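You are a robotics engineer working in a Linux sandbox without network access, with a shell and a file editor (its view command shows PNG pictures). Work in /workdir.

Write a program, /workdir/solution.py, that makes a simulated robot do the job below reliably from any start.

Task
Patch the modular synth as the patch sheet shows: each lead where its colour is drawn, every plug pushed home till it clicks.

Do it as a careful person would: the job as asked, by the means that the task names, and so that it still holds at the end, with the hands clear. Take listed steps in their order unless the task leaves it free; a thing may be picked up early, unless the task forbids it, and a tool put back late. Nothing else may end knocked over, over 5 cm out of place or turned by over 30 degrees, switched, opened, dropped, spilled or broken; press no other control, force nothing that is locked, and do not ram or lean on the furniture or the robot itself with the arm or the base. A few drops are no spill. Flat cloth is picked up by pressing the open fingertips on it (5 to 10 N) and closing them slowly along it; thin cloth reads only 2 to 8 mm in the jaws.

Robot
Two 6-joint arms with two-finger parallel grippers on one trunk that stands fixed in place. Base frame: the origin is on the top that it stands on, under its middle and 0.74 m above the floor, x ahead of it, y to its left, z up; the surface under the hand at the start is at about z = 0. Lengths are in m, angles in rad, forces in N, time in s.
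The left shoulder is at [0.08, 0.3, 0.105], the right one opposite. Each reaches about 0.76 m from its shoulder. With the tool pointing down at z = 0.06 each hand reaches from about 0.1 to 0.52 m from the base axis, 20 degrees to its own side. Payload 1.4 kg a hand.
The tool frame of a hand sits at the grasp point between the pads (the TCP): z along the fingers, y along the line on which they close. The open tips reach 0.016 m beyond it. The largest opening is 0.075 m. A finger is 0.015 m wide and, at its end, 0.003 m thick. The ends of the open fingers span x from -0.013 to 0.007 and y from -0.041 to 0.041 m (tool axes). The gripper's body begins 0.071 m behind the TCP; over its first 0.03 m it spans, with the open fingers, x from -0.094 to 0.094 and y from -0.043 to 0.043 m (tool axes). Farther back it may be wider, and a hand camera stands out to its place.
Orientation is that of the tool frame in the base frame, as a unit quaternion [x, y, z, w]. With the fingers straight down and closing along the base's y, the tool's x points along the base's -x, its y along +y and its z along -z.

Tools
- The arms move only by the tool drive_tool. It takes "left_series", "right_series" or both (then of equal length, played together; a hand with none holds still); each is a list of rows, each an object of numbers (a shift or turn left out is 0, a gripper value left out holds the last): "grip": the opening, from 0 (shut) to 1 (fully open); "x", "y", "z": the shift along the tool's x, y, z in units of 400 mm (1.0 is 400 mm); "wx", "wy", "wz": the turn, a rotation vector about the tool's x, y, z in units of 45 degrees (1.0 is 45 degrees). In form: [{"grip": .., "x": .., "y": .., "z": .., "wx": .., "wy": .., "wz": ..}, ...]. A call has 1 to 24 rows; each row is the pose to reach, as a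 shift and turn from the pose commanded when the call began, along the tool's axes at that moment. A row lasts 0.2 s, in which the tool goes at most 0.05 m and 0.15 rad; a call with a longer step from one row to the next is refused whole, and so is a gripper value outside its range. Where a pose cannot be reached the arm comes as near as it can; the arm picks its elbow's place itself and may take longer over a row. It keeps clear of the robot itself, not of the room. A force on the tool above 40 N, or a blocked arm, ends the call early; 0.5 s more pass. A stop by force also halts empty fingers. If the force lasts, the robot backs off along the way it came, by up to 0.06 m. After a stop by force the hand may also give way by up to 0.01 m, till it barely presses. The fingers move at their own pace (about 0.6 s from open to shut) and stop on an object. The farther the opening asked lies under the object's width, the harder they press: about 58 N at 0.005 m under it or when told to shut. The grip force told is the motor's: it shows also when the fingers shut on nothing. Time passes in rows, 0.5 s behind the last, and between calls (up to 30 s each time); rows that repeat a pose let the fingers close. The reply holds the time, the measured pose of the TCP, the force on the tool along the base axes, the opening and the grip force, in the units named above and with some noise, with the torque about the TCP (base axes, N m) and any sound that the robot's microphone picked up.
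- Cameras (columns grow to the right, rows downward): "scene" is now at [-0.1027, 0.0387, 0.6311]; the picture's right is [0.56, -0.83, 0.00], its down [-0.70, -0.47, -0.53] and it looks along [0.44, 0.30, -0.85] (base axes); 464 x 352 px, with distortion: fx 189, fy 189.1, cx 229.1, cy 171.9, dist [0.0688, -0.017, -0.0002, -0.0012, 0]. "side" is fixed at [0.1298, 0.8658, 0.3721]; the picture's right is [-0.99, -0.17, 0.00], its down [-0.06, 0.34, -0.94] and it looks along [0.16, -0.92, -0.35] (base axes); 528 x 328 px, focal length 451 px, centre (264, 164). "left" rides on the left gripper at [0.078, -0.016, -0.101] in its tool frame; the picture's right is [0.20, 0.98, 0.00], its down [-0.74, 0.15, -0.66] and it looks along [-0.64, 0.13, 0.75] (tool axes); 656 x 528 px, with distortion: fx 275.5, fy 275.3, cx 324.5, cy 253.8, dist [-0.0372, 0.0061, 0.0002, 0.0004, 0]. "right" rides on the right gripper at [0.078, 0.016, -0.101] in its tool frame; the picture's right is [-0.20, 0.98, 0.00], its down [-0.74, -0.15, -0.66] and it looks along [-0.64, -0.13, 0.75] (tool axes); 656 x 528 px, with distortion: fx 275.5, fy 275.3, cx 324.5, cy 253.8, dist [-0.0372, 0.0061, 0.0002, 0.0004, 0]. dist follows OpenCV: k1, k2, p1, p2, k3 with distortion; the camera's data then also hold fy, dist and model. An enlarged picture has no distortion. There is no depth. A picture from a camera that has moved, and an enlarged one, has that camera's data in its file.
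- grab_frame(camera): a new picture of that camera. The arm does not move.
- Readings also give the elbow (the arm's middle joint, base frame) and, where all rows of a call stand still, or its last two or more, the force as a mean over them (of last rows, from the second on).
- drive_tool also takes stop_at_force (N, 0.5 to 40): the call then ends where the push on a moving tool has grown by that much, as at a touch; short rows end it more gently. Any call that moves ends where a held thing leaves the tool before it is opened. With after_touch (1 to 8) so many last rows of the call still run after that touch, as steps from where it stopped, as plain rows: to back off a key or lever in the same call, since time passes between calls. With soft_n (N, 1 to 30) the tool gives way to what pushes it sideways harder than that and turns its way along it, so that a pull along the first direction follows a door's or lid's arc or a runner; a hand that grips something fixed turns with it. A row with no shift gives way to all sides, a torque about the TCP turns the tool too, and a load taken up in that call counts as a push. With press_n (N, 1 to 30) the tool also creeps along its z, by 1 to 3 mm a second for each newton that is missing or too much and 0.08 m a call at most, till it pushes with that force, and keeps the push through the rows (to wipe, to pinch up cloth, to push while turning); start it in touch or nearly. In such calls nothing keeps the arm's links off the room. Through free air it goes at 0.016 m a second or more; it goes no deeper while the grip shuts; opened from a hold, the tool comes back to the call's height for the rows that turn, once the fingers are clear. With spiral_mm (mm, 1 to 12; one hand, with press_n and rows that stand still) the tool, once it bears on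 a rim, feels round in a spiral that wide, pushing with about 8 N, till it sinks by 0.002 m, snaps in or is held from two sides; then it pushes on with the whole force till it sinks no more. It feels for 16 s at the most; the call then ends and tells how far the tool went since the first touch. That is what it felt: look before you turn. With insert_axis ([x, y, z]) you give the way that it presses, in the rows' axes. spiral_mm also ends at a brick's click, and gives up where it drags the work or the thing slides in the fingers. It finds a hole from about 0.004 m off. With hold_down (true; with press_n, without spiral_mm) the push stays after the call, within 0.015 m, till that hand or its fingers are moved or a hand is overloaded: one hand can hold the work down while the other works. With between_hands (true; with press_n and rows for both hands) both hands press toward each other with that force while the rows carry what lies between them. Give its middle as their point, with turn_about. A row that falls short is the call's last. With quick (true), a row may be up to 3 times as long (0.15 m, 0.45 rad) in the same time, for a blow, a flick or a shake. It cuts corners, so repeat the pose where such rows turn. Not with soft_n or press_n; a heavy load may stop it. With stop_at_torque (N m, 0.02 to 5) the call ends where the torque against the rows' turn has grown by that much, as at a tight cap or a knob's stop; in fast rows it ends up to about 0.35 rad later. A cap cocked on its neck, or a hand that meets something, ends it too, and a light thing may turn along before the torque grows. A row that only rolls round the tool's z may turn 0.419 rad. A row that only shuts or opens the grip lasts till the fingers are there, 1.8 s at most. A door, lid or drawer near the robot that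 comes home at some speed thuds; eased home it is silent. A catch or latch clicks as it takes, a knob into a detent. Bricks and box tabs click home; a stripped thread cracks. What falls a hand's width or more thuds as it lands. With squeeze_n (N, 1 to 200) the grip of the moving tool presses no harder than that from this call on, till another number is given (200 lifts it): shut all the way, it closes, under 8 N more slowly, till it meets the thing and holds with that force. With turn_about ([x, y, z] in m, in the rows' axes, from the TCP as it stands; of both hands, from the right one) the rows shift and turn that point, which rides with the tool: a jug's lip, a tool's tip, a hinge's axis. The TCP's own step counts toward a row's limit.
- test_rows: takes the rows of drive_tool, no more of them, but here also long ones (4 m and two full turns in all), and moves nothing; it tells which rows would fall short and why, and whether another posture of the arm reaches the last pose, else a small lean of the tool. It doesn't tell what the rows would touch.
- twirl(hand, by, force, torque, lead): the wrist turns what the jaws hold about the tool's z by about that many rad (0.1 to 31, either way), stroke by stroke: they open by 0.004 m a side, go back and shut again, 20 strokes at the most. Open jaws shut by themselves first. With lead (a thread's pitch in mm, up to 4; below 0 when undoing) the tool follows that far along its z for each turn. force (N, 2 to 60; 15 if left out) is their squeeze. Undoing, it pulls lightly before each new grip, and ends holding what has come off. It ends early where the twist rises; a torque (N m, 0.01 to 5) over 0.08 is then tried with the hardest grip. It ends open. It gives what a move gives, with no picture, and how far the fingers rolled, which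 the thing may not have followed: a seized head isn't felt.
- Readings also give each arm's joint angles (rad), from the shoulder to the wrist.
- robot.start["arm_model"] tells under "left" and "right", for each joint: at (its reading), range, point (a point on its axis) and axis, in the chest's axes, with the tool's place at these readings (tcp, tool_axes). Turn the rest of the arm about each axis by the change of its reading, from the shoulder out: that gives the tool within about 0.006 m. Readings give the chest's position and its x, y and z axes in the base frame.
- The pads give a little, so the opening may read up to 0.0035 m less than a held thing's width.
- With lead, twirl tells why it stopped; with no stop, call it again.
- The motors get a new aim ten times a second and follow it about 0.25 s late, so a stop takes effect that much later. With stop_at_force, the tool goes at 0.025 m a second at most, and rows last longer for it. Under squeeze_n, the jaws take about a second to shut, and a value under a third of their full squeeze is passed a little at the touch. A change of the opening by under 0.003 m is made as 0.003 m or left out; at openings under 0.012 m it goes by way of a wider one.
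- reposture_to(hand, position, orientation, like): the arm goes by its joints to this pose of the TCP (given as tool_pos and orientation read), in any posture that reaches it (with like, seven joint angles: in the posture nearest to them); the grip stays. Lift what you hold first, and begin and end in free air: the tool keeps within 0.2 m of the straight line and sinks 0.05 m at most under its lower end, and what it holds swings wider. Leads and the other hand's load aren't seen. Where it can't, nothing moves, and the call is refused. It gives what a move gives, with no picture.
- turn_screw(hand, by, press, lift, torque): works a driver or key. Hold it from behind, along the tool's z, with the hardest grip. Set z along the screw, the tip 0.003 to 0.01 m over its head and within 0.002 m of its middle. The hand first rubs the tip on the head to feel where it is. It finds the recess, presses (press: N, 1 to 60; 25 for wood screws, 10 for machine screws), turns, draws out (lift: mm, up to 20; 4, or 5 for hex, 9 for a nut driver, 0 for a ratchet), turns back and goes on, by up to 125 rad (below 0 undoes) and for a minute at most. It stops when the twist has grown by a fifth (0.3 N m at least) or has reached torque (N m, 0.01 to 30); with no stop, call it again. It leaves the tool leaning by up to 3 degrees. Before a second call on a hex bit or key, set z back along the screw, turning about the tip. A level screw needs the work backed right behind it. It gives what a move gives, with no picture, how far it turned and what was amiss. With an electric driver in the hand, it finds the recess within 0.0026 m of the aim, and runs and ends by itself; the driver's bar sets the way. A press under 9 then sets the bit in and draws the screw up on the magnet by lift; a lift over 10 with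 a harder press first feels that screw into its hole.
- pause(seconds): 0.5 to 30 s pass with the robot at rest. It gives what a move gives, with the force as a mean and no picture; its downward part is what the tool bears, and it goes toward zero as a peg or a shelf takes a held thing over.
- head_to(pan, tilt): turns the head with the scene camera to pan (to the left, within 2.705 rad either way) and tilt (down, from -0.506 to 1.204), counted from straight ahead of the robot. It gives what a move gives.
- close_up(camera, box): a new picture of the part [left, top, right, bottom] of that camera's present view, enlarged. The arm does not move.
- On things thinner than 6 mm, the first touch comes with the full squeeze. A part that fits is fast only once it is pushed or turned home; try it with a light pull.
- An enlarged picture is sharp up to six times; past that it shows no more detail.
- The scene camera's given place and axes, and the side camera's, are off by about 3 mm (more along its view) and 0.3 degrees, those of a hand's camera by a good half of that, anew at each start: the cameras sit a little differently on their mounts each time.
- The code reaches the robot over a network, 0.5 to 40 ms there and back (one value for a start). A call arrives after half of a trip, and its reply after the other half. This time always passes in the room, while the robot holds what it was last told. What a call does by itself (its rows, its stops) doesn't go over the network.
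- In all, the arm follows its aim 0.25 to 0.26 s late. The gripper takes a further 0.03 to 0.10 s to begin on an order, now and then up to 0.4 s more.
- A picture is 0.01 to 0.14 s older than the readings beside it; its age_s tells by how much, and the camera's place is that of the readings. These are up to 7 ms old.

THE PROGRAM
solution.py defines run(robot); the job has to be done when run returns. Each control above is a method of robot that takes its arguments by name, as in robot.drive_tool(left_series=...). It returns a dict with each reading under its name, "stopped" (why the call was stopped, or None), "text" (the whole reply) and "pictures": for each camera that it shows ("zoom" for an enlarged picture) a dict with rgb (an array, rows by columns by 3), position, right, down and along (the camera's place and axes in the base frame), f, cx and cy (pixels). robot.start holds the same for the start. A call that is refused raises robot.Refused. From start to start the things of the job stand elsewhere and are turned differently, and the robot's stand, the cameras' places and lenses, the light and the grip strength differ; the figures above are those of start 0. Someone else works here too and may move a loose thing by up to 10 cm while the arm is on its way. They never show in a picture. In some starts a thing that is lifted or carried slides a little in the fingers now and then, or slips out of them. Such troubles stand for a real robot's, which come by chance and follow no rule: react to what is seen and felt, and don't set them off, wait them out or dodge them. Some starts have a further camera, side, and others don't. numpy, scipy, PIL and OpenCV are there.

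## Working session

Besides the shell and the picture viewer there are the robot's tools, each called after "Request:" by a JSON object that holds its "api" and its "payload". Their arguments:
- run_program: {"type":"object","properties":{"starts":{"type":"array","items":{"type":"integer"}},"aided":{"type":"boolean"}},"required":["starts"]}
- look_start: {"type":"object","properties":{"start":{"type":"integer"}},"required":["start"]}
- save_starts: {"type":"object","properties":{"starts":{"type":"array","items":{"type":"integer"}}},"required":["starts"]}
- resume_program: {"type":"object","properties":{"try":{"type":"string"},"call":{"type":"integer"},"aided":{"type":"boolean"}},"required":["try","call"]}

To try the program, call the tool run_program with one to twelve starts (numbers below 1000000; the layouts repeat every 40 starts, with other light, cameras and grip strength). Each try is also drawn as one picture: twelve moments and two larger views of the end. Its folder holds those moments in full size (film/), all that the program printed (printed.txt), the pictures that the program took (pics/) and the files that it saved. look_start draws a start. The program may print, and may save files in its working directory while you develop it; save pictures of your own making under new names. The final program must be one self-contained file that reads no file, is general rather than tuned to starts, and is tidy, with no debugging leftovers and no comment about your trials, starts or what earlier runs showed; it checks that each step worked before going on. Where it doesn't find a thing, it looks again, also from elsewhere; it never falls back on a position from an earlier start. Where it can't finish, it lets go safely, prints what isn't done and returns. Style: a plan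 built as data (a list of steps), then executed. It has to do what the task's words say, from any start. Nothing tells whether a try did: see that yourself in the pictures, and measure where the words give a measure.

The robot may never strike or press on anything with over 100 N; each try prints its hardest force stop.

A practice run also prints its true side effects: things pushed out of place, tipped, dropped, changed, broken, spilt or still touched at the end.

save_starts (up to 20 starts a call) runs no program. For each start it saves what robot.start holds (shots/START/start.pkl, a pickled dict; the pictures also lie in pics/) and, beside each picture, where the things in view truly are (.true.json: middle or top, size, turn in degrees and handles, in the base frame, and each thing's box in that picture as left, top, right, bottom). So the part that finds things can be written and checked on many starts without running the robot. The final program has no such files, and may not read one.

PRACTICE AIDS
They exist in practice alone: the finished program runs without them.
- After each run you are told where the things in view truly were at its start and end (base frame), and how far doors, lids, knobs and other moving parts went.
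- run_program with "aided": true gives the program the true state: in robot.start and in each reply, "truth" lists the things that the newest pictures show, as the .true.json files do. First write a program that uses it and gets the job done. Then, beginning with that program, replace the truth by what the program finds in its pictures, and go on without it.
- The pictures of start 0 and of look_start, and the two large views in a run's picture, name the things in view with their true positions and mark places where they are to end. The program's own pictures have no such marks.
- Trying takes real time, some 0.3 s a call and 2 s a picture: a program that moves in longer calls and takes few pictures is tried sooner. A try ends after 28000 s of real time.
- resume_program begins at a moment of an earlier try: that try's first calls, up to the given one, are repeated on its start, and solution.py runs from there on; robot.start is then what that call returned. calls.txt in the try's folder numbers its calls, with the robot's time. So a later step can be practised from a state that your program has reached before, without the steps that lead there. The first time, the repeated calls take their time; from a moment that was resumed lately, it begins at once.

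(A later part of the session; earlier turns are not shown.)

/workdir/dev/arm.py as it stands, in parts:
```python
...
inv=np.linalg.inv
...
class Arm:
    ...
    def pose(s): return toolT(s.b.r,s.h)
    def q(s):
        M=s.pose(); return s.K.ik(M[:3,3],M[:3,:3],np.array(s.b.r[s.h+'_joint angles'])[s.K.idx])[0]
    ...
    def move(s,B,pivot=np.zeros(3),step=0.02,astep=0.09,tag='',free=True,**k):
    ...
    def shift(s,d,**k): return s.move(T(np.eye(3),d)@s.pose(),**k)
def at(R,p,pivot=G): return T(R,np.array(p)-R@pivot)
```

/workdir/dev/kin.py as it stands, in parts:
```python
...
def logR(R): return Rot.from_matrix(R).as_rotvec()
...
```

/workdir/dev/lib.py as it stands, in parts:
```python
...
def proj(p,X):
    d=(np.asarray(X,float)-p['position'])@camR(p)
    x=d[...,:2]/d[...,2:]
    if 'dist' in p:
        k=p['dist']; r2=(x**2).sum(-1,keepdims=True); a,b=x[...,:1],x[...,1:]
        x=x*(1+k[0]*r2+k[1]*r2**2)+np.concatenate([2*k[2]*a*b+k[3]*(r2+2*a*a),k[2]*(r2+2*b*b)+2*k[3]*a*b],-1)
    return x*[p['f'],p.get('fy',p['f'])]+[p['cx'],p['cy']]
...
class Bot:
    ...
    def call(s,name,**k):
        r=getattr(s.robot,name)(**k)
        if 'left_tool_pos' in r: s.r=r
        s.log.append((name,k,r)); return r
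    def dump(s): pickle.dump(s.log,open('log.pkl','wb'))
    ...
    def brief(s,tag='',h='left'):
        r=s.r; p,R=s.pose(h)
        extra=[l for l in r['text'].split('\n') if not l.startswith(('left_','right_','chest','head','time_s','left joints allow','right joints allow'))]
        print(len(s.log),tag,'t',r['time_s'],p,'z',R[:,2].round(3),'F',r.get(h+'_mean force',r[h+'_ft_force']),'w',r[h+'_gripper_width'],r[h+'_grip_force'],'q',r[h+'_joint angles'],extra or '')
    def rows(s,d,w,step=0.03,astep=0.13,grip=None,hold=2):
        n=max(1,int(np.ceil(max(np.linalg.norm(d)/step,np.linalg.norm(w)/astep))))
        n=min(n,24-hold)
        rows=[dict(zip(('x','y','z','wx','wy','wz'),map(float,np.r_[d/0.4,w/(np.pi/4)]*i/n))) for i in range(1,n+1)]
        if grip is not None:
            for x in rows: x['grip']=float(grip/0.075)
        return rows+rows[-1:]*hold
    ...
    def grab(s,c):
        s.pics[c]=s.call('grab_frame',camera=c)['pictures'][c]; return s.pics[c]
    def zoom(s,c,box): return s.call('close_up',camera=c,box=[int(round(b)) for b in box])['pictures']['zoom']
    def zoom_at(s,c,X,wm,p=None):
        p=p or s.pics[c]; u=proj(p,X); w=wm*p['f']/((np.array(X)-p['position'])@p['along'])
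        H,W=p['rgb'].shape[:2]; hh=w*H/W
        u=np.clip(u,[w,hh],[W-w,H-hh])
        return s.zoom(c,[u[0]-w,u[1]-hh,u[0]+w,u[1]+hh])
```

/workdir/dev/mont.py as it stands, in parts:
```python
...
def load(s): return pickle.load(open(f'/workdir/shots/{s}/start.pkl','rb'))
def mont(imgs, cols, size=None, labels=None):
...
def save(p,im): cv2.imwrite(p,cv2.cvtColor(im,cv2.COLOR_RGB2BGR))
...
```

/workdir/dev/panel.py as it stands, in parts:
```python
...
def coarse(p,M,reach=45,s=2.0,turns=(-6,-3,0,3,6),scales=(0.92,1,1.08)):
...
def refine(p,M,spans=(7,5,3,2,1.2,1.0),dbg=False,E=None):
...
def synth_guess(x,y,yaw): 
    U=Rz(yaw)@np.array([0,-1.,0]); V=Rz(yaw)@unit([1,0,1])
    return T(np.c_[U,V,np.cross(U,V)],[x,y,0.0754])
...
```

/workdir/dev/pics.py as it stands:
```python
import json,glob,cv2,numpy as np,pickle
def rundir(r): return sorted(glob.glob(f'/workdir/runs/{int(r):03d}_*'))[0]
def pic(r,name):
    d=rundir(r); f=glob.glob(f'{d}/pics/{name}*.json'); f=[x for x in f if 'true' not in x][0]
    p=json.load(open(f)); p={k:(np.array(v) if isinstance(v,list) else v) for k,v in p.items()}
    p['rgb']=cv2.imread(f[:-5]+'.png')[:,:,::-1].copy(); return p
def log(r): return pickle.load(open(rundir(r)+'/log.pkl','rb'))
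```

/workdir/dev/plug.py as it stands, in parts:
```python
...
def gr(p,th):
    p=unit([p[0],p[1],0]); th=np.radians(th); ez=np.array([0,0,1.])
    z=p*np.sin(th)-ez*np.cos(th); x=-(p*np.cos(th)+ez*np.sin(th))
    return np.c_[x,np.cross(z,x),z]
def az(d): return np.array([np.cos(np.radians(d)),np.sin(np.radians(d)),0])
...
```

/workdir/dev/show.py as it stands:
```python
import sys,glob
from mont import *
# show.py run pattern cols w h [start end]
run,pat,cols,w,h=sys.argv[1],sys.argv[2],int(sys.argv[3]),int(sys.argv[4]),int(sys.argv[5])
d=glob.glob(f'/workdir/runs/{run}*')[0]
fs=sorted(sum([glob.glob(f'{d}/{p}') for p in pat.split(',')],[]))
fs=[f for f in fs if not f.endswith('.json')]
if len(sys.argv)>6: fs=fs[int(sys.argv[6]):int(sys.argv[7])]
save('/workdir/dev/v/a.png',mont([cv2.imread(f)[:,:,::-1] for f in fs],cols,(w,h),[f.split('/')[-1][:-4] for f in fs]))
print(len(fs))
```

View /workdir/dev/v/a.png

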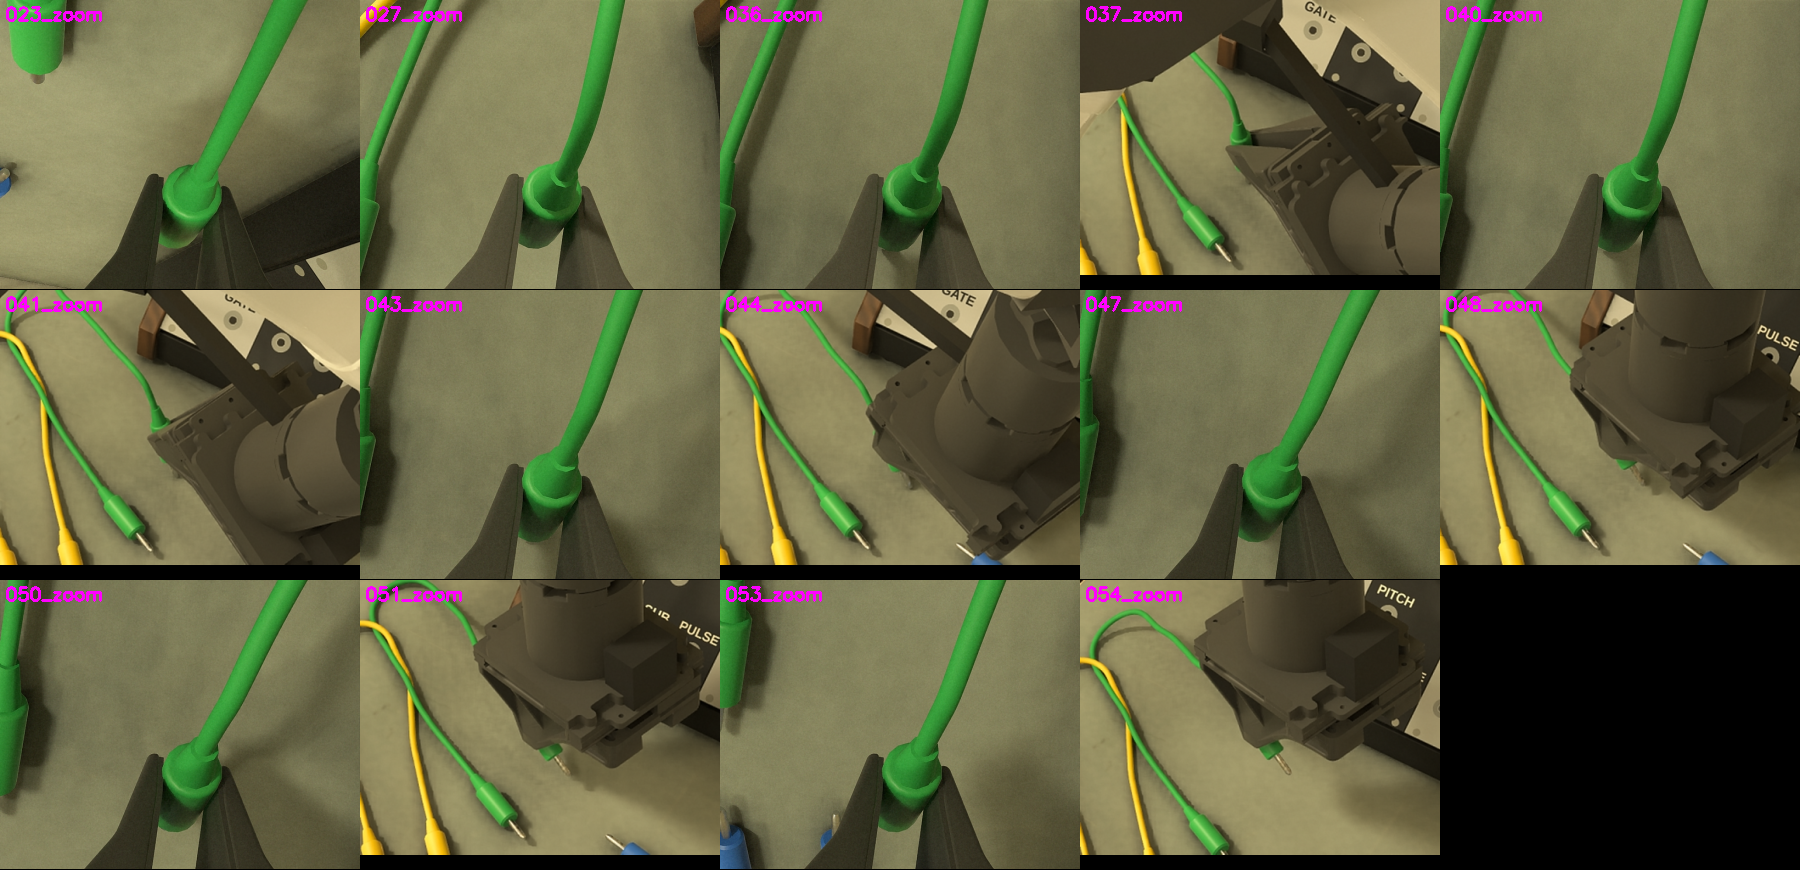

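```bash
cd /workdir; sed -n 25,29p runs/014_start0/calls.txt; cat > solution.py <<'EOF'
import sys; sys.path.insert(0,'/workdir/dev')
from arm import *
from mont import load
def run(robot):
    b=Bot(robot); st=load(0); a=Arm(b,st)
    def look(side=True):
        z=b.zoom('left',[250,135,400,256])
        if side: b.zoom_at('scene',b.pose()[0]+[0,0,0.0],0.1,b.pics['scene'])
    b.grab('scene'); p=az(-108)
    R=b.pose()[1]
    b.call('drive_tool',left_series=[dict(x=0.)]*4,press_n=5,insert_axis=list(R.T@[0,0,-1])); b.brief('press')
    g0=app(a.pose(),G)
    for k,(th,s) in enumerate([(0,8),(0,6),(12,0),(12,0),(12,0),(12,0)]):
        R=b.pose()[1]
        sg=np.sign(logR(gr(p,0)@gr(p,-44).T)@R[:,1])
        b.call('drive_tool',left_series=b.rows(R.T@p*s*MM,np.array([0,sg*np.radians(th),0]),step=0.002,astep=0.04),turn_about=list(G),press_n=5,insert_axis=list(R.T@[0,0,-1])); b.brief('vault')
        print('  G moved',((app(a.pose(),G)-g0)*1000).round(1))
        look()
    b.shift([0,0,0.03]); look()
    b.dump()
EOF
```

```text
25 39.7 s drive_tool
26 41.0 s drive_tool
27 42.3 s drive_tool
28 42.3 s close_up
29 42.4 s close_up
```

Request:
{"api": "resume_program", "payload": {"try": "runs/014_start0", "call": 27}}

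```text
start 0: the program ran to its end; ended at 58 s after 23 calls; force stops 0; side effects: modular green lead b is still touched; picture: runs/015_start0/film.png
truly, at the start (base frame, m): yellow synth lead middle [0.24, 0.356, 0.004]; yellow patch plug middle [0.201, 0.257, 0.006], turned -11.0 degrees; yellow patch plug middle [0.237, 0.252, 0.006], turned -9.0 degrees; red synth lead middle [0.263, -0.039, 0.009]; red patch plug middle [0.219, 0.056, 0.006], turned -7.0 degrees; red patch plug middle [0.256, 0.067, 0.006], turned -173.0 degrees; blue synth lead middle [0.252, 0.047, 0.003]; blue patch plug middle [0.249, 0.153, 0.006], turned 6.0 degrees; blue patch plug middle [0.287, 0.147, 0.006], turned 69.0 degrees; green synth lead middle [0.288, 0.379, 0.003]; green patch plug middle [0.287, 0.274, 0.006], turned -172.0 degrees; green patch plug middle [0.325, 0.279, 0.006], turned 15.0 degrees; sequencer knob middle [0.446, 0.255, 0.103], turned to 141.3 degrees (shut 0.0, open 270.0); oscillator knob middle [0.448, 0.199, 0.103], turned to 0.0 degrees (shut 0.0, open 270.0); black piano key middle [0.448, -0.27, 0.014], turned -89.0 degrees; black piano key middle [0.443, -0.229, 0.014], turned -90.0 degrees
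truly, at the end (base frame, m): yellow synth lead middle [0.287, 0.327, 0.003]; yellow patch plug middle [0.202, 0.265, 0.006], turned -40.0 degrees; yellow patch plug middle [0.227, 0.24, 0.006], turned -44.0 degrees; red synth lead middle [0.263, -0.039, 0.009]; red patch plug middle [0.219, 0.056, 0.006], turned -5.0 degrees; red patch plug middle [0.256, 0.067, 0.006], turned -173.0 degrees; blue synth lead middle [0.252, 0.047, 0.003]; blue patch plug middle [0.249, 0.153, 0.006], turned 38.0 degrees; blue patch plug middle [0.287, 0.147, 0.006], turned 69.0 degrees; green synth lead middle [0.334, 0.324, 0.005]; green patch plug middle [0.277, 0.236, 0.006], turned 149.0 degrees; green patch plug middle [0.309, 0.223, 0.019], turned 149.0 degrees; black piano key middle [0.448, -0.27, 0.014], turned -89.0 degrees; black piano key middle [0.443, -0.229, 0.014], turned -90.0 degrees; white piano key middle [0.309, -0.264, 0.008], turned -91.0 degrees; black piano key middle [0.446, -0.188, 0.014], turned -89.0 degrees
truly, parts that move: sequencer knob turns from 0 (shut) to 270 (open) degrees: 141.3 at the start, 141.3 to 141.3 on the way, 141.3 at the end; oscillator knob turns from 0 (shut) to 270 (open) degrees: 0 at the start, 0 to 0 on the way, 0 at the end
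2 press t 43.6 [0.3183 0.2298 0.0401] z [ 0.234  0.656 -0.718] F [0.15, -0.06, 4.62] w 0.0111 5.8 q [0.784, 0.4, 0.0, 2.053, 1.082, 2.251, -0.96] 
3 vault t 45.5 [0.3184 0.2302 0.038 ] z [ 0.24   0.672 -0.701] F [0.56, 2.86, 5.36] w 0.0111 4.9 q [0.791, 0.421, 0.0, 2.053, 1.084, 2.269, -0.951] 
  G moved [ 0.2  0.6 -1.9]
6 vault t 47.3 [0.3168 0.2277 0.0377] z [ 0.247  0.684 -0.686] F [0.38, 4.31, 5.23] w 0.0111 4.9 q [0.806, 0.438, 0.0, 2.047, 1.096, 2.281, -0.93] 
  G moved [-1.3 -1.8 -2. ]
9 vault t 49.4 [0.3162 0.2294 0.0352] z [ 0.195  0.582 -0.79 ] F [2.17, 0.23, 4.51] w 0.0111 5.2 q [0.756, 0.339, 0.0, 2.08, 1.037, 2.161, -1.054] 
  G moved [-2.5 -1.2 -5.9]
12 vault t 52.0 [0.313  0.2284 0.0222] z [ 0.119  0.385 -0.915] F [1.23, -0.57, 4.29] w 0.011 5.6 q [0.667, 0.222, 0.0, 2.143, 0.934, 1.955, -1.185] 
  G moved [ -6.5  -4.3 -20.9]
15 vault t 54.1 [0.3133 0.2323 0.0199] z [ 0.053  0.207 -0.977] F [1.45, 0.28, 6.03] w 0.0111 6.4 q [0.552, 0.131, 0.0, 2.175, 0.899, 1.775, -1.314] 
  G moved [ -7.   -2.4 -24.3]
18 vault t 56.8 [0.3134 0.2341 0.0166] z [-0.018 -0.006 -1.   ] F [0.77, 1.45, 6.13] w 0.0113 5.5 q [0.414, 0.079, 0.0, 2.187, 0.89, 1.559, -1.45] 
  G moved [ -7.8  -3.1 -28.3]
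21  t 58.1 [0.3102 0.2243 0.0295] z [-0.034 -0.072 -0.997] F [-0.04, -0.52, -1.26] w 0.0112 5.5 q [0.41, 0.045, 0.0, 2.157, 0.942, 1.492, -1.464]
```

```bash
cd /workdir; cd dev; python3 show.py 015 'pics/*zoom*' 6 300 240
```

```text
14
```

View /workdir/dev/v/a.png

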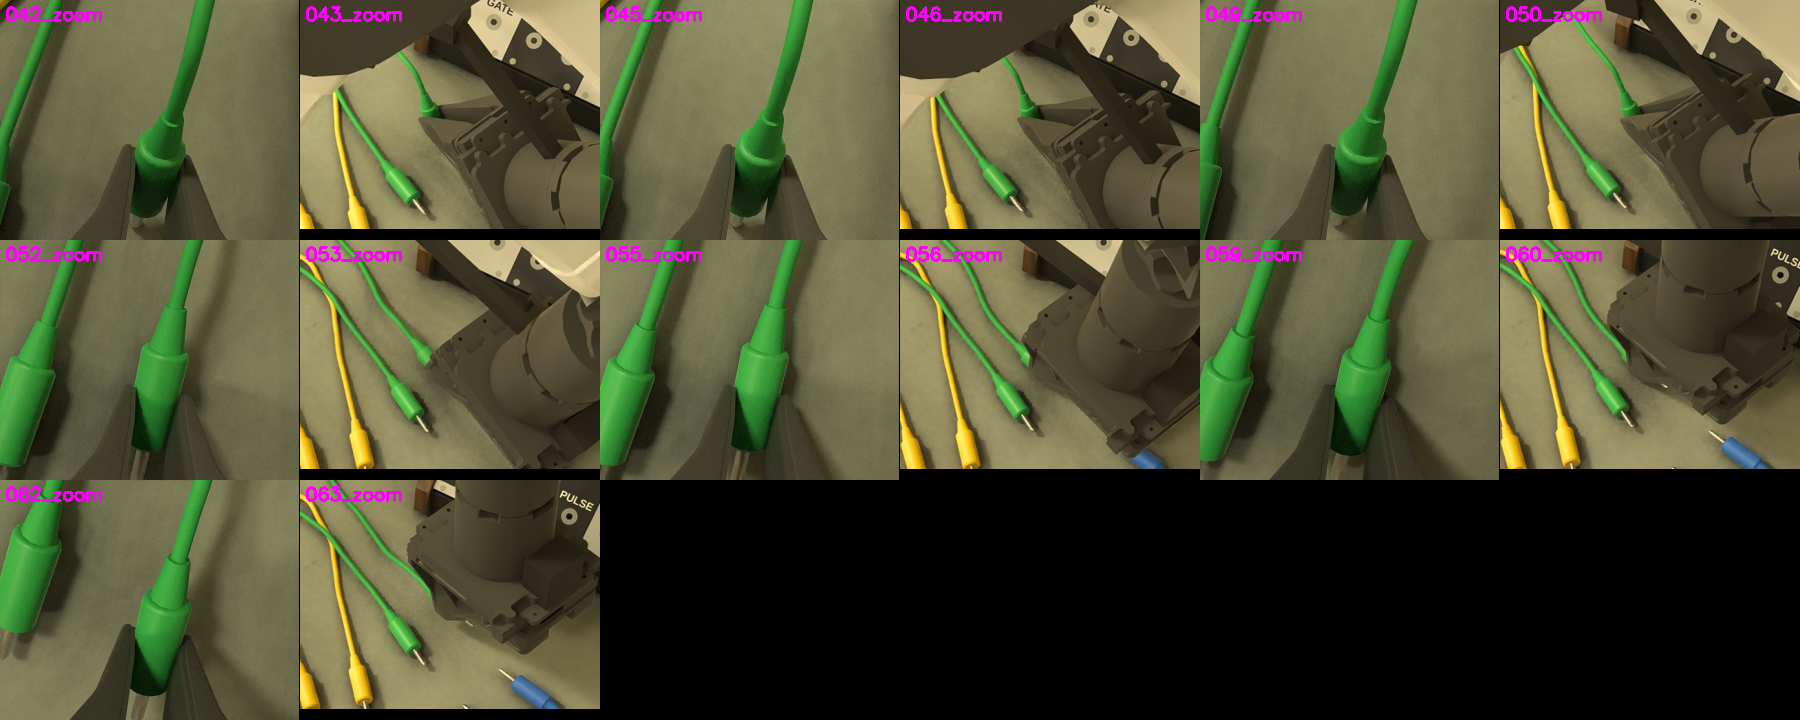

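```bash
cd /workdir; sed -n 14,21p runs/014_start0/calls.txt; cat > solution.py <<'EOF'
import sys; sys.path.insert(0,'/workdir/dev')
from arm import *
from mont import load
def run(robot):
    b=Bot(robot); st=load(0); a=Arm(b,st); a.aim=a.q()+np.array([0,13,-19,21,20,12])*1e-3
    a.move(at(gr(az(0),20),[0.31,0.248,0.06]),pivot=G)
    a.move(at(gr(az(0),20),[0.325,0.248,0.03]),pivot=G)
    p=b.grab('left'); M,sc=coarse(p,synth_guess(0.431,0.143,0.9)); M,good=refine(p,M); print(sc,good.mean(),M)
    b.zoom('left',[200,135,450,336]); b.grab('side'); b.zoom_at('side',[0.36,0.248,0.04],0.1)
    b.dump()
EOF
```

```text
14 26.8 s drive_tool
15 26.8 s grab_frame
16 28.1 s drive_tool
17 28.1 s close_up
18 30.9 s drive_tool
19 33.4 s drive_tool
20 33.4 s close_up
21 34.5 s drive_tool
```

Request:
{"api": "resume_program", "payload": {"try": "runs/014_start0", "call": 18}}

```text
start 0: the program ran to its end; ended at 37 s after 6 calls; force stops 0; side effects: modular green lead b is still touched; picture: runs/016_start0/film.png
truly, at the start (base frame, m): yellow synth lead middle [0.24, 0.356, 0.004]; yellow patch plug middle [0.201, 0.257, 0.006], turned -11.0 degrees; yellow patch plug middle [0.237, 0.252, 0.006], turned -9.0 degrees; red synth lead middle [0.263, -0.039, 0.009]; red patch plug middle [0.219, 0.056, 0.006], turned -7.0 degrees; red patch plug middle [0.256, 0.067, 0.006], turned -173.0 degrees; blue synth lead middle [0.252, 0.047, 0.003]; blue patch plug middle [0.249, 0.153, 0.006], turned 6.0 degrees; blue patch plug middle [0.287, 0.147, 0.006], turned 69.0 degrees; green synth lead middle [0.288, 0.379, 0.003]; green patch plug middle [0.287, 0.274, 0.006], turned -172.0 degrees; green patch plug middle [0.325, 0.279, 0.006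], turned 15.0 degrees; sequencer knob middle [0.446, 0.255, 0.103], turned to 141.3 degrees (shut 0.0, open 270.0); oscillator knob middle [0.448, 0.199, 0.103], turned to 0.0 degrees (shut 0.0, open 270.0); black piano key middle [0.448, -0.27, 0.014], turned -89.0 degrees; black piano key middle [0.443, -0.229, 0.014], turned -90.0 degrees
truly, at the end (base frame, m): yellow synth lead middle [0.263, 0.333, 0.003]; yellow patch plug middle [0.196, 0.258, 0.006], turned 151.0 degrees; yellow patch plug middle [0.222, 0.232, 0.006], turned 147.0 degrees; red synth lead middle [0.263, -0.039, 0.009]; red patch plug middle [0.219, 0.056, 0.006], turned -7.0 degrees; red patch plug middle [0.256, 0.067, 0.006], turned -173.0 degrees; blue synth lead middle [0.252, 0.047, 0.003]; blue patch plug middle [0.249, 0.153, 0.006], turned 6.0 degrees; blue patch plug middle [0.287, 0.147, 0.006], turned 69.0 degrees; green synth lead middle [0.298, 0.315, 0.019]; green patch plug middle [0.267, 0.228, 0.006], turned 177.0 degrees; green patch plug middle [0.33, 0.245, 0.033], turned -16.0 degrees; black piano key middle [0.448, -0.27, 0.014], turned -89.0 degrees; black piano key middle [0.443, -0.229, 0.014], turned -90.0 degrees; sequencer knob middle [0.446, 0.255, 0.103], turned to 141.3 degrees (shut 0.0, open 270.0); oscillator knob middle [0.448, 0.199, 0.103], turned to 0.0 degrees (shut 0.0, open 270.0)
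truly, parts that move: sequencer knob turns from 0 (shut) to 270 (open) degrees: 141.3 at the start, 141.3 to 141.3 on the way, 141.3 at the end; oscillator knob turns from 0 (shut) to 270 (open) degrees: 0 at the start, 0 to 0 on the way, 0 at the end
   err [ 1.9 -1.8 -0.1] [  7.   3. -15.] u [ -8. -13.  13. -26.  14.  13.] 1  t 35.4 [0.3097 0.2462 0.0719] z [ 0.339  0.001 -0.941] F [1.5, -1.6, 0.6] w 0.011 5.1 q [0.229, -0.192, 0.0, 2.208, 0.789, 1.648, 0.199] 
   err [-0.8 -0.5  2.1] [-1. -3.  6.] u [-11.  19.  14. -33. -16. -21.] 2  t 36.5 [0.322  0.2475 0.0441] z [ 0.345  0.001 -0.939] F [0.1, -0.2, 0.8] w 0.011 5.2 q [0.209, -0.122, 0.0, 2.265, 0.653, 1.644, 0.202] 
0.3156314492225647 0.33 [[ 0.0008  0.7309 -0.6825  0.4291]
 [-0.9996 -0.0181 -0.0206  0.1423]
 [-0.0274  0.6823  0.7306  0.0652]
 [ 0.      0.      0.      1.    ]]
```

```bash
cd /workdir; cd dev; python3 show.py 016 'pics/*' 2 760 600
```

```text
4
```

View /workdir/dev/v/a.png

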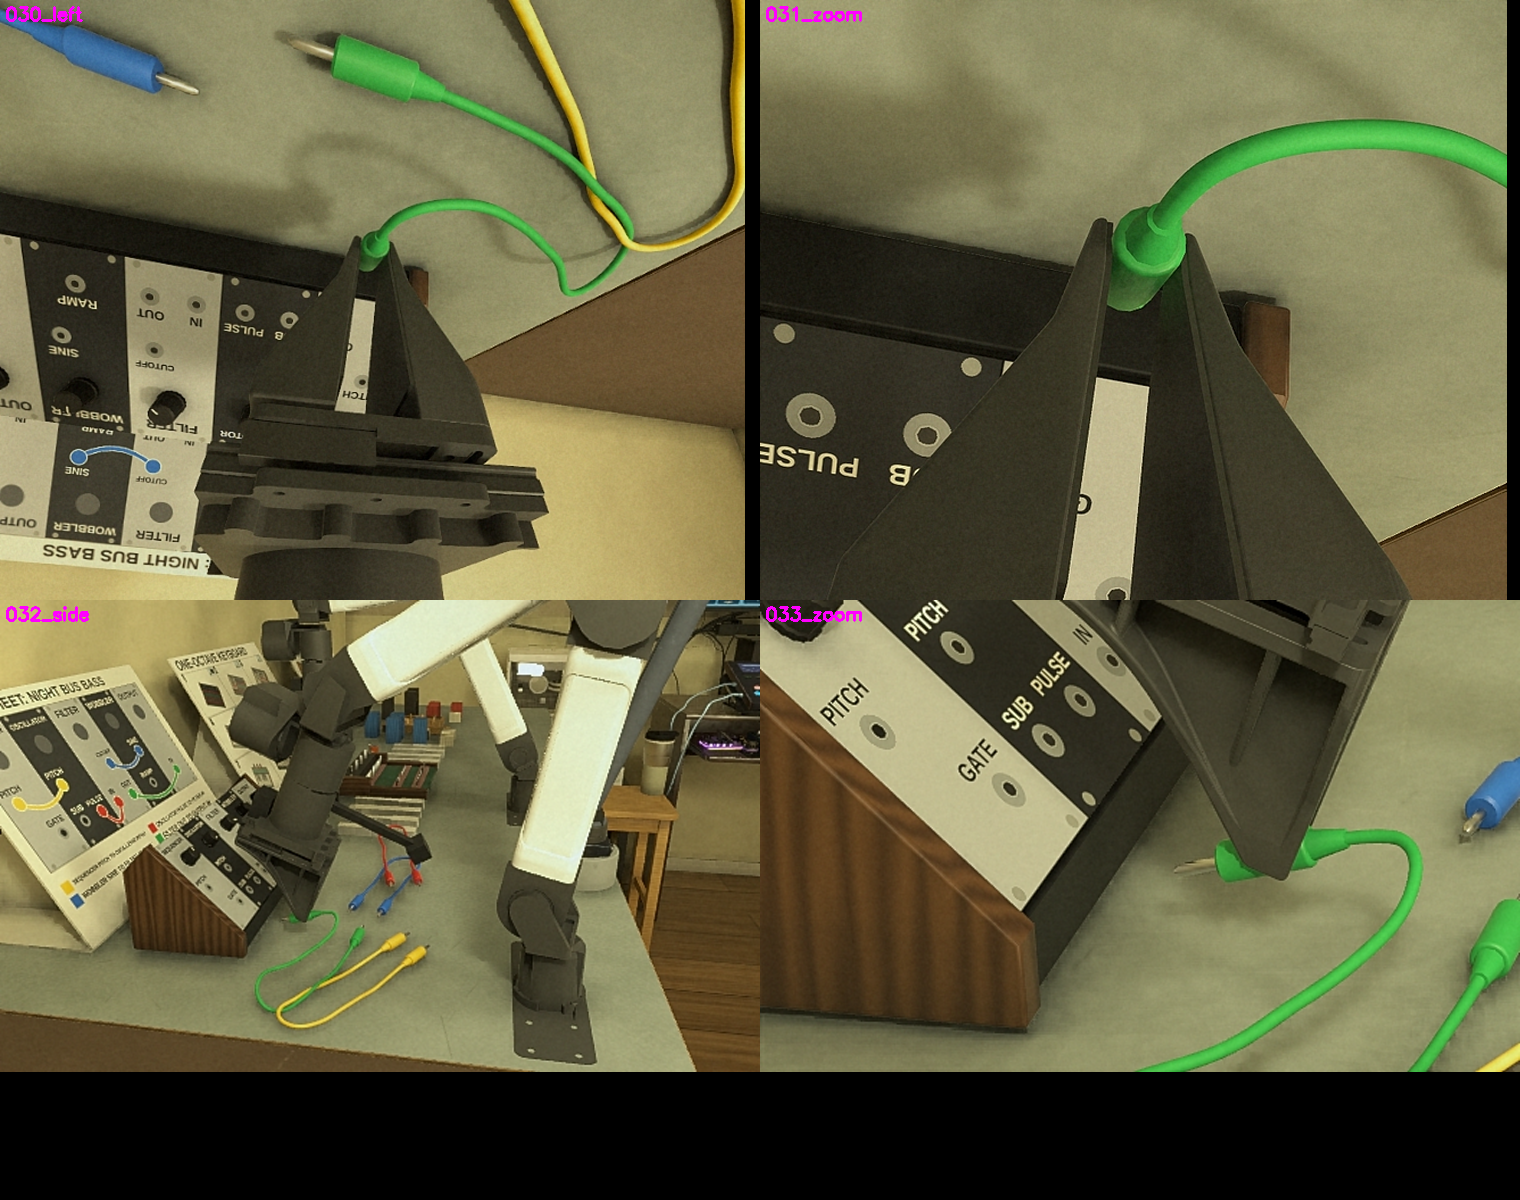

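```bash
cd /workdir/dev; cat > c6.py <<'EOF'
from arm import *
from pics import *
from mont import *
p=pic(16,'030'); z=pic(16,'031'); sd=pic(16,'033')
M,sc=coarse(p,synth_guess(0.431,0.143,0.9)); M,good=refine(p,M); M,good=refine(p,M,spans=(2,1,1))
S=M@inv(synth_guess(0,0,0)); print(S)
out=[]
Ms,g=refine(sd,synth_guess(0.431,0.143,0.9),spans=(7,7,5,3,2,1.2,1)); print(Ms,g.mean())
for q,S_ in ((p,S),(z,S),(sd,Ms@inv(synth_guess(0,0,0)))):
    im=cv2.resize((255*(q['rgb']/255.)**0.6).astype(np.uint8),None,fx=2,fy=2,interpolation=cv2.INTER_CUBIC)
    for (x,zz,c) in ((-0.0453,0.030,(255,0,0)),(-0.047,0.0,(0,0,255)),(-0.050,0.0,(255,0,255)),(-0.047,0.028,(0,255,255))):
        for y in np.arange(-0.15,0.153,0.004):
            u=proj(q,app(S_,[x,y,zz]))*2+0.5; cv2.circle(im,tuple(np.round(u).astype(int)),1,c,-1)
    out.append(im)
save('v/a.png',mont([out[0][300:700,:900],out[1][250:750],out[2][200:,200:800]],2,(950,500)))
EOF
python3 c6.py
```

```text
[[ 0.9994 -0.0009  0.0343  0.4264]
 [ 0.0019  0.9996 -0.0274  0.1444]
 [-0.0343  0.0275  0.999  -0.0101]
 [ 0.      0.      0.      1.    ]]
[[ 0.0205  0.7057 -0.7082  0.4304]
 [-0.9998  0.0153 -0.0137  0.1399]
 [ 0.0011  0.7084  0.7058  0.077 ]
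 [ 0.      0.      0.      1.    ]] 0.21833333333333332
```

View /workdir/dev/v/a.png

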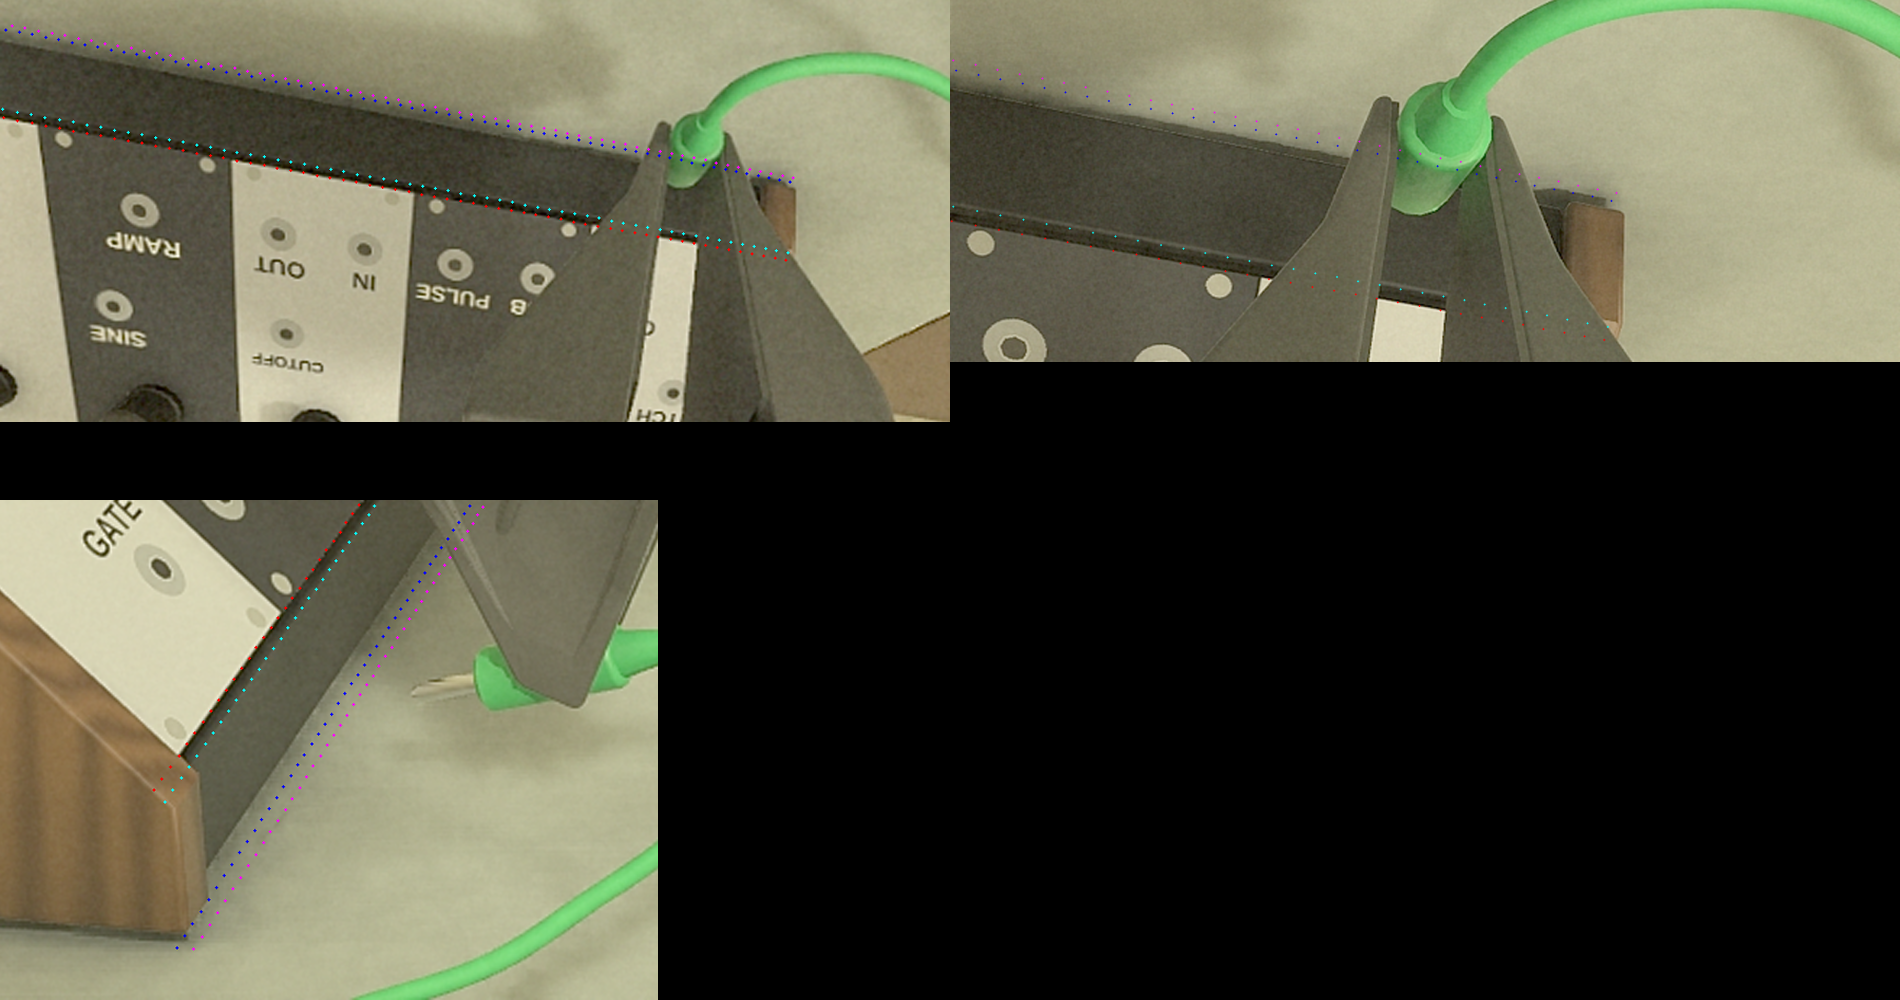

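```bash
cd /workdir; cat > solution.py <<'EOF'
import sys; sys.path.insert(0,'/workdir/dev')
from arm import *
from mont import load
def run(robot):
    b=Bot(robot); st=load(0); a=Arm(b,st); a.aim=a.q()+np.array([-11,13,14,-28,-16,-15])*1e-3
    b.grab('side')
    def fit():
        p=b.grab('left'); M,sc=coarse(p,synth_guess(0.431,0.143,0.9)); M,good=refine(p,M)
        S=M@inv(synth_guess(0,0,0)); print('   G in synth',(app(inv(S)@a.pose(),G)*1000).round(1),round(good.mean(),2))
        b.zoom('left',[250,135,400,256]); b.zoom_at('side',[0.37,0.248,0.03],0.06)
        return S
    S=fit()
    for th,x,z in ((20,-82,22),(24,-70,25),(30,-64,30),(35,-60,33),(35,-56,34),(40,-85,45)):
        a.move(S@at(gr(az(0),th),[x*MM,0.105,z*MM]),pivot=G,step=0.003,astep=0.03,hold=3,free=False); S=fit()
    b.dump()
EOF
```

```text
(no output)
```

Request:
{"api": "resume_program", "payload": {"try": "runs/016_start0", "call": 20}}

```text
start 0: the program ran to its end; ended at 52 s after 28 calls; force stops 0; side effects: modular green lead b is still touched; picture: runs/017_start0/film.png
truly, at the start (base frame, m): yellow synth lead middle [0.24, 0.356, 0.004]; yellow patch plug middle [0.201, 0.257, 0.006], turned -11.0 degrees; yellow patch plug middle [0.237, 0.252, 0.006], turned -9.0 degrees; red synth lead middle [0.263, -0.039, 0.009]; red patch plug middle [0.219, 0.056, 0.006], turned -7.0 degrees; red patch plug middle [0.256, 0.067, 0.006], turned -173.0 degrees; blue synth lead middle [0.252, 0.047, 0.003]; blue patch plug middle [0.249, 0.153, 0.006], turned 6.0 degrees; blue patch plug middle [0.287, 0.147, 0.006], turned 69.0 degrees; green synth lead middle [0.288, 0.379, 0.003]; green patch plug middle [0.287, 0.274, 0.006], turned -172.0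 degrees; green patch plug middle [0.325, 0.279, 0.006], turned 15.0 degrees; sequencer knob middle [0.446, 0.255, 0.103], turned to 141.3 degrees (shut 0.0, open 270.0); oscillator knob middle [0.448, 0.199, 0.103], turned to 0.0 degrees (shut 0.0, open 270.0); black piano key middle [0.448, -0.27, 0.014], turned -89.0 degrees; black piano key middle [0.443, -0.229, 0.014], turned -90.0 degrees
truly, at the end (base frame, m): yellow synth lead middle [0.263, 0.333, 0.003]; yellow patch plug middle [0.196, 0.258, 0.006], turned 151.0 degrees; yellow patch plug middle [0.222, 0.232, 0.006], turned 146.0 degrees; red synth lead middle [0.263, -0.039, 0.009]; red patch plug middle [0.219, 0.056, 0.006], turned -7.0 degrees; red patch plug middle [0.256, 0.067, 0.006], turned -173.0 degrees; blue synth lead middle [0.252, 0.047, 0.003]; blue patch plug middle [0.249, 0.153, 0.006], turned 6.0 degrees; blue patch plug middle [0.287, 0.147, 0.006], turned 69.0 degrees; green synth lead middle [0.304, 0.317, 0.017]; green patch plug middle [0.268, 0.227, 0.006], turned 177.0 degrees; green patch plug middle [0.348, 0.247, 0.045], turned -108.0 degrees; sequencer knob middle [0.446, 0.255, 0.103], turned to 141.3 degrees (shut 0.0, open 270.0); black piano key middle [0.448, -0.27, 0.014], turned -89.0 degrees; oscillator knob middle [0.448, 0.199, 0.103], turned to 0.0 degrees (shut 0.0, open 270.0); black piano key middle [0.443, -0.229, 0.014], turned -90.0 degrees
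truly, parts that move: sequencer knob turns from 0 (shut) to 270 (open) degrees: 141.3 at the start, 141.3 to 141.3 on the way, 141.3 at the end; oscillator knob turns from 0 (shut) to 270 (open) degrees: 0 at the start, 0 to 0 on the way, 0 at the end
   G in synth [-103.   104.3   35.9] 0.29
   err [-0.3 -0.3  0.1] [-3. -3.  1.] u [ -8.  15. -23. -22.  16. -14.] 5  t 39.6 [0.3427 0.248  0.0295] z [ 0.312  0.023 -0.95 ] F [-2.0, -0.06, -0.44] w 0.011 4.6 q [0.202, 0.01, 0.0, 2.196, 0.627, 1.656, 0.187] 
   G in synth [-83.2 103.8  21.1] 0.31
   err [-2.9  0.3 -3.1] [-0. 18. -1.] u [ -7. -21.  11. -33.  18. -12.] 9  t 41.8 [0.3523 0.2493 0.0297] z [ 0.36   0.028 -0.933] F [2.13, -1.31, 0.4] w 0.011 4.8 q [0.202, 0.005, 0.0, 2.21, 0.571, 1.672, 0.178] 
   G in synth [-73.1 104.9  21.6] 0.3
   err [-9.5  0.5 -6.1] [ 4. 44. -4.] u [  6. -22.   7. -56.  19. -14.] 13  t 44.1 [0.3507 0.2497 0.0313] z [ 0.433  0.031 -0.901] F [1.57, 0.0, -0.13] w 0.011 5.3 q [0.213, -0.065, 0.0, 2.288, 0.487, 1.693, 0.176] 
   G in synth [-73.6 107.1  24.1] 0.32
   err [-12.9   1.9  -8.4] [10. 57. -1.] u [  6. -20.   4. -69.  17. -15.] 17  t 46.3 [0.3501 0.2493 0.0308] z [ 0.5    0.035 -0.865] F [0.88, 0.34, -0.05] w 0.011 4.8 q [0.23, -0.127, 0.0, 2.37, 0.393, 1.719, 0.176] 
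   G in synth [-74.1 107.1  24.6] 0.32
   err [-17.1   4.2  -9.7] [12. 63.  1.] u [ -6.  15. -41. -72.  16. -13.] 21  t 49.0 [0.3507 0.2512 0.0297] z [ 0.495  0.039 -0.868] F [-6.56, 0.02, 0.24] w 0.011 5.0 q [0.225, -0.119, 0.0, 2.365, 0.394, 1.719, 0.175] 
   G in synth [-73.9 107.4  22.7] 0.33
   err [-0.  -0.  -0.2] [-2. -2.  3.] u [  8. -12.  11. -23.  13.  10.] 25  t 52.1 [0.3387 0.248  0.0513] z [ 0.619  0.031 -0.784] F [1.99, -0.13, 0.56] w 0.011 5.4 q [0.269, -0.319, 0.0, 2.485, 0.332, 1.766, 0.201] 
   G in synth [-84.2 105.5  46.8] 0.32
```

```bash
cd /workdir; cd dev; python3 show.py 017 'pics/*zoom*' 4 440 350
```

```text
14
```

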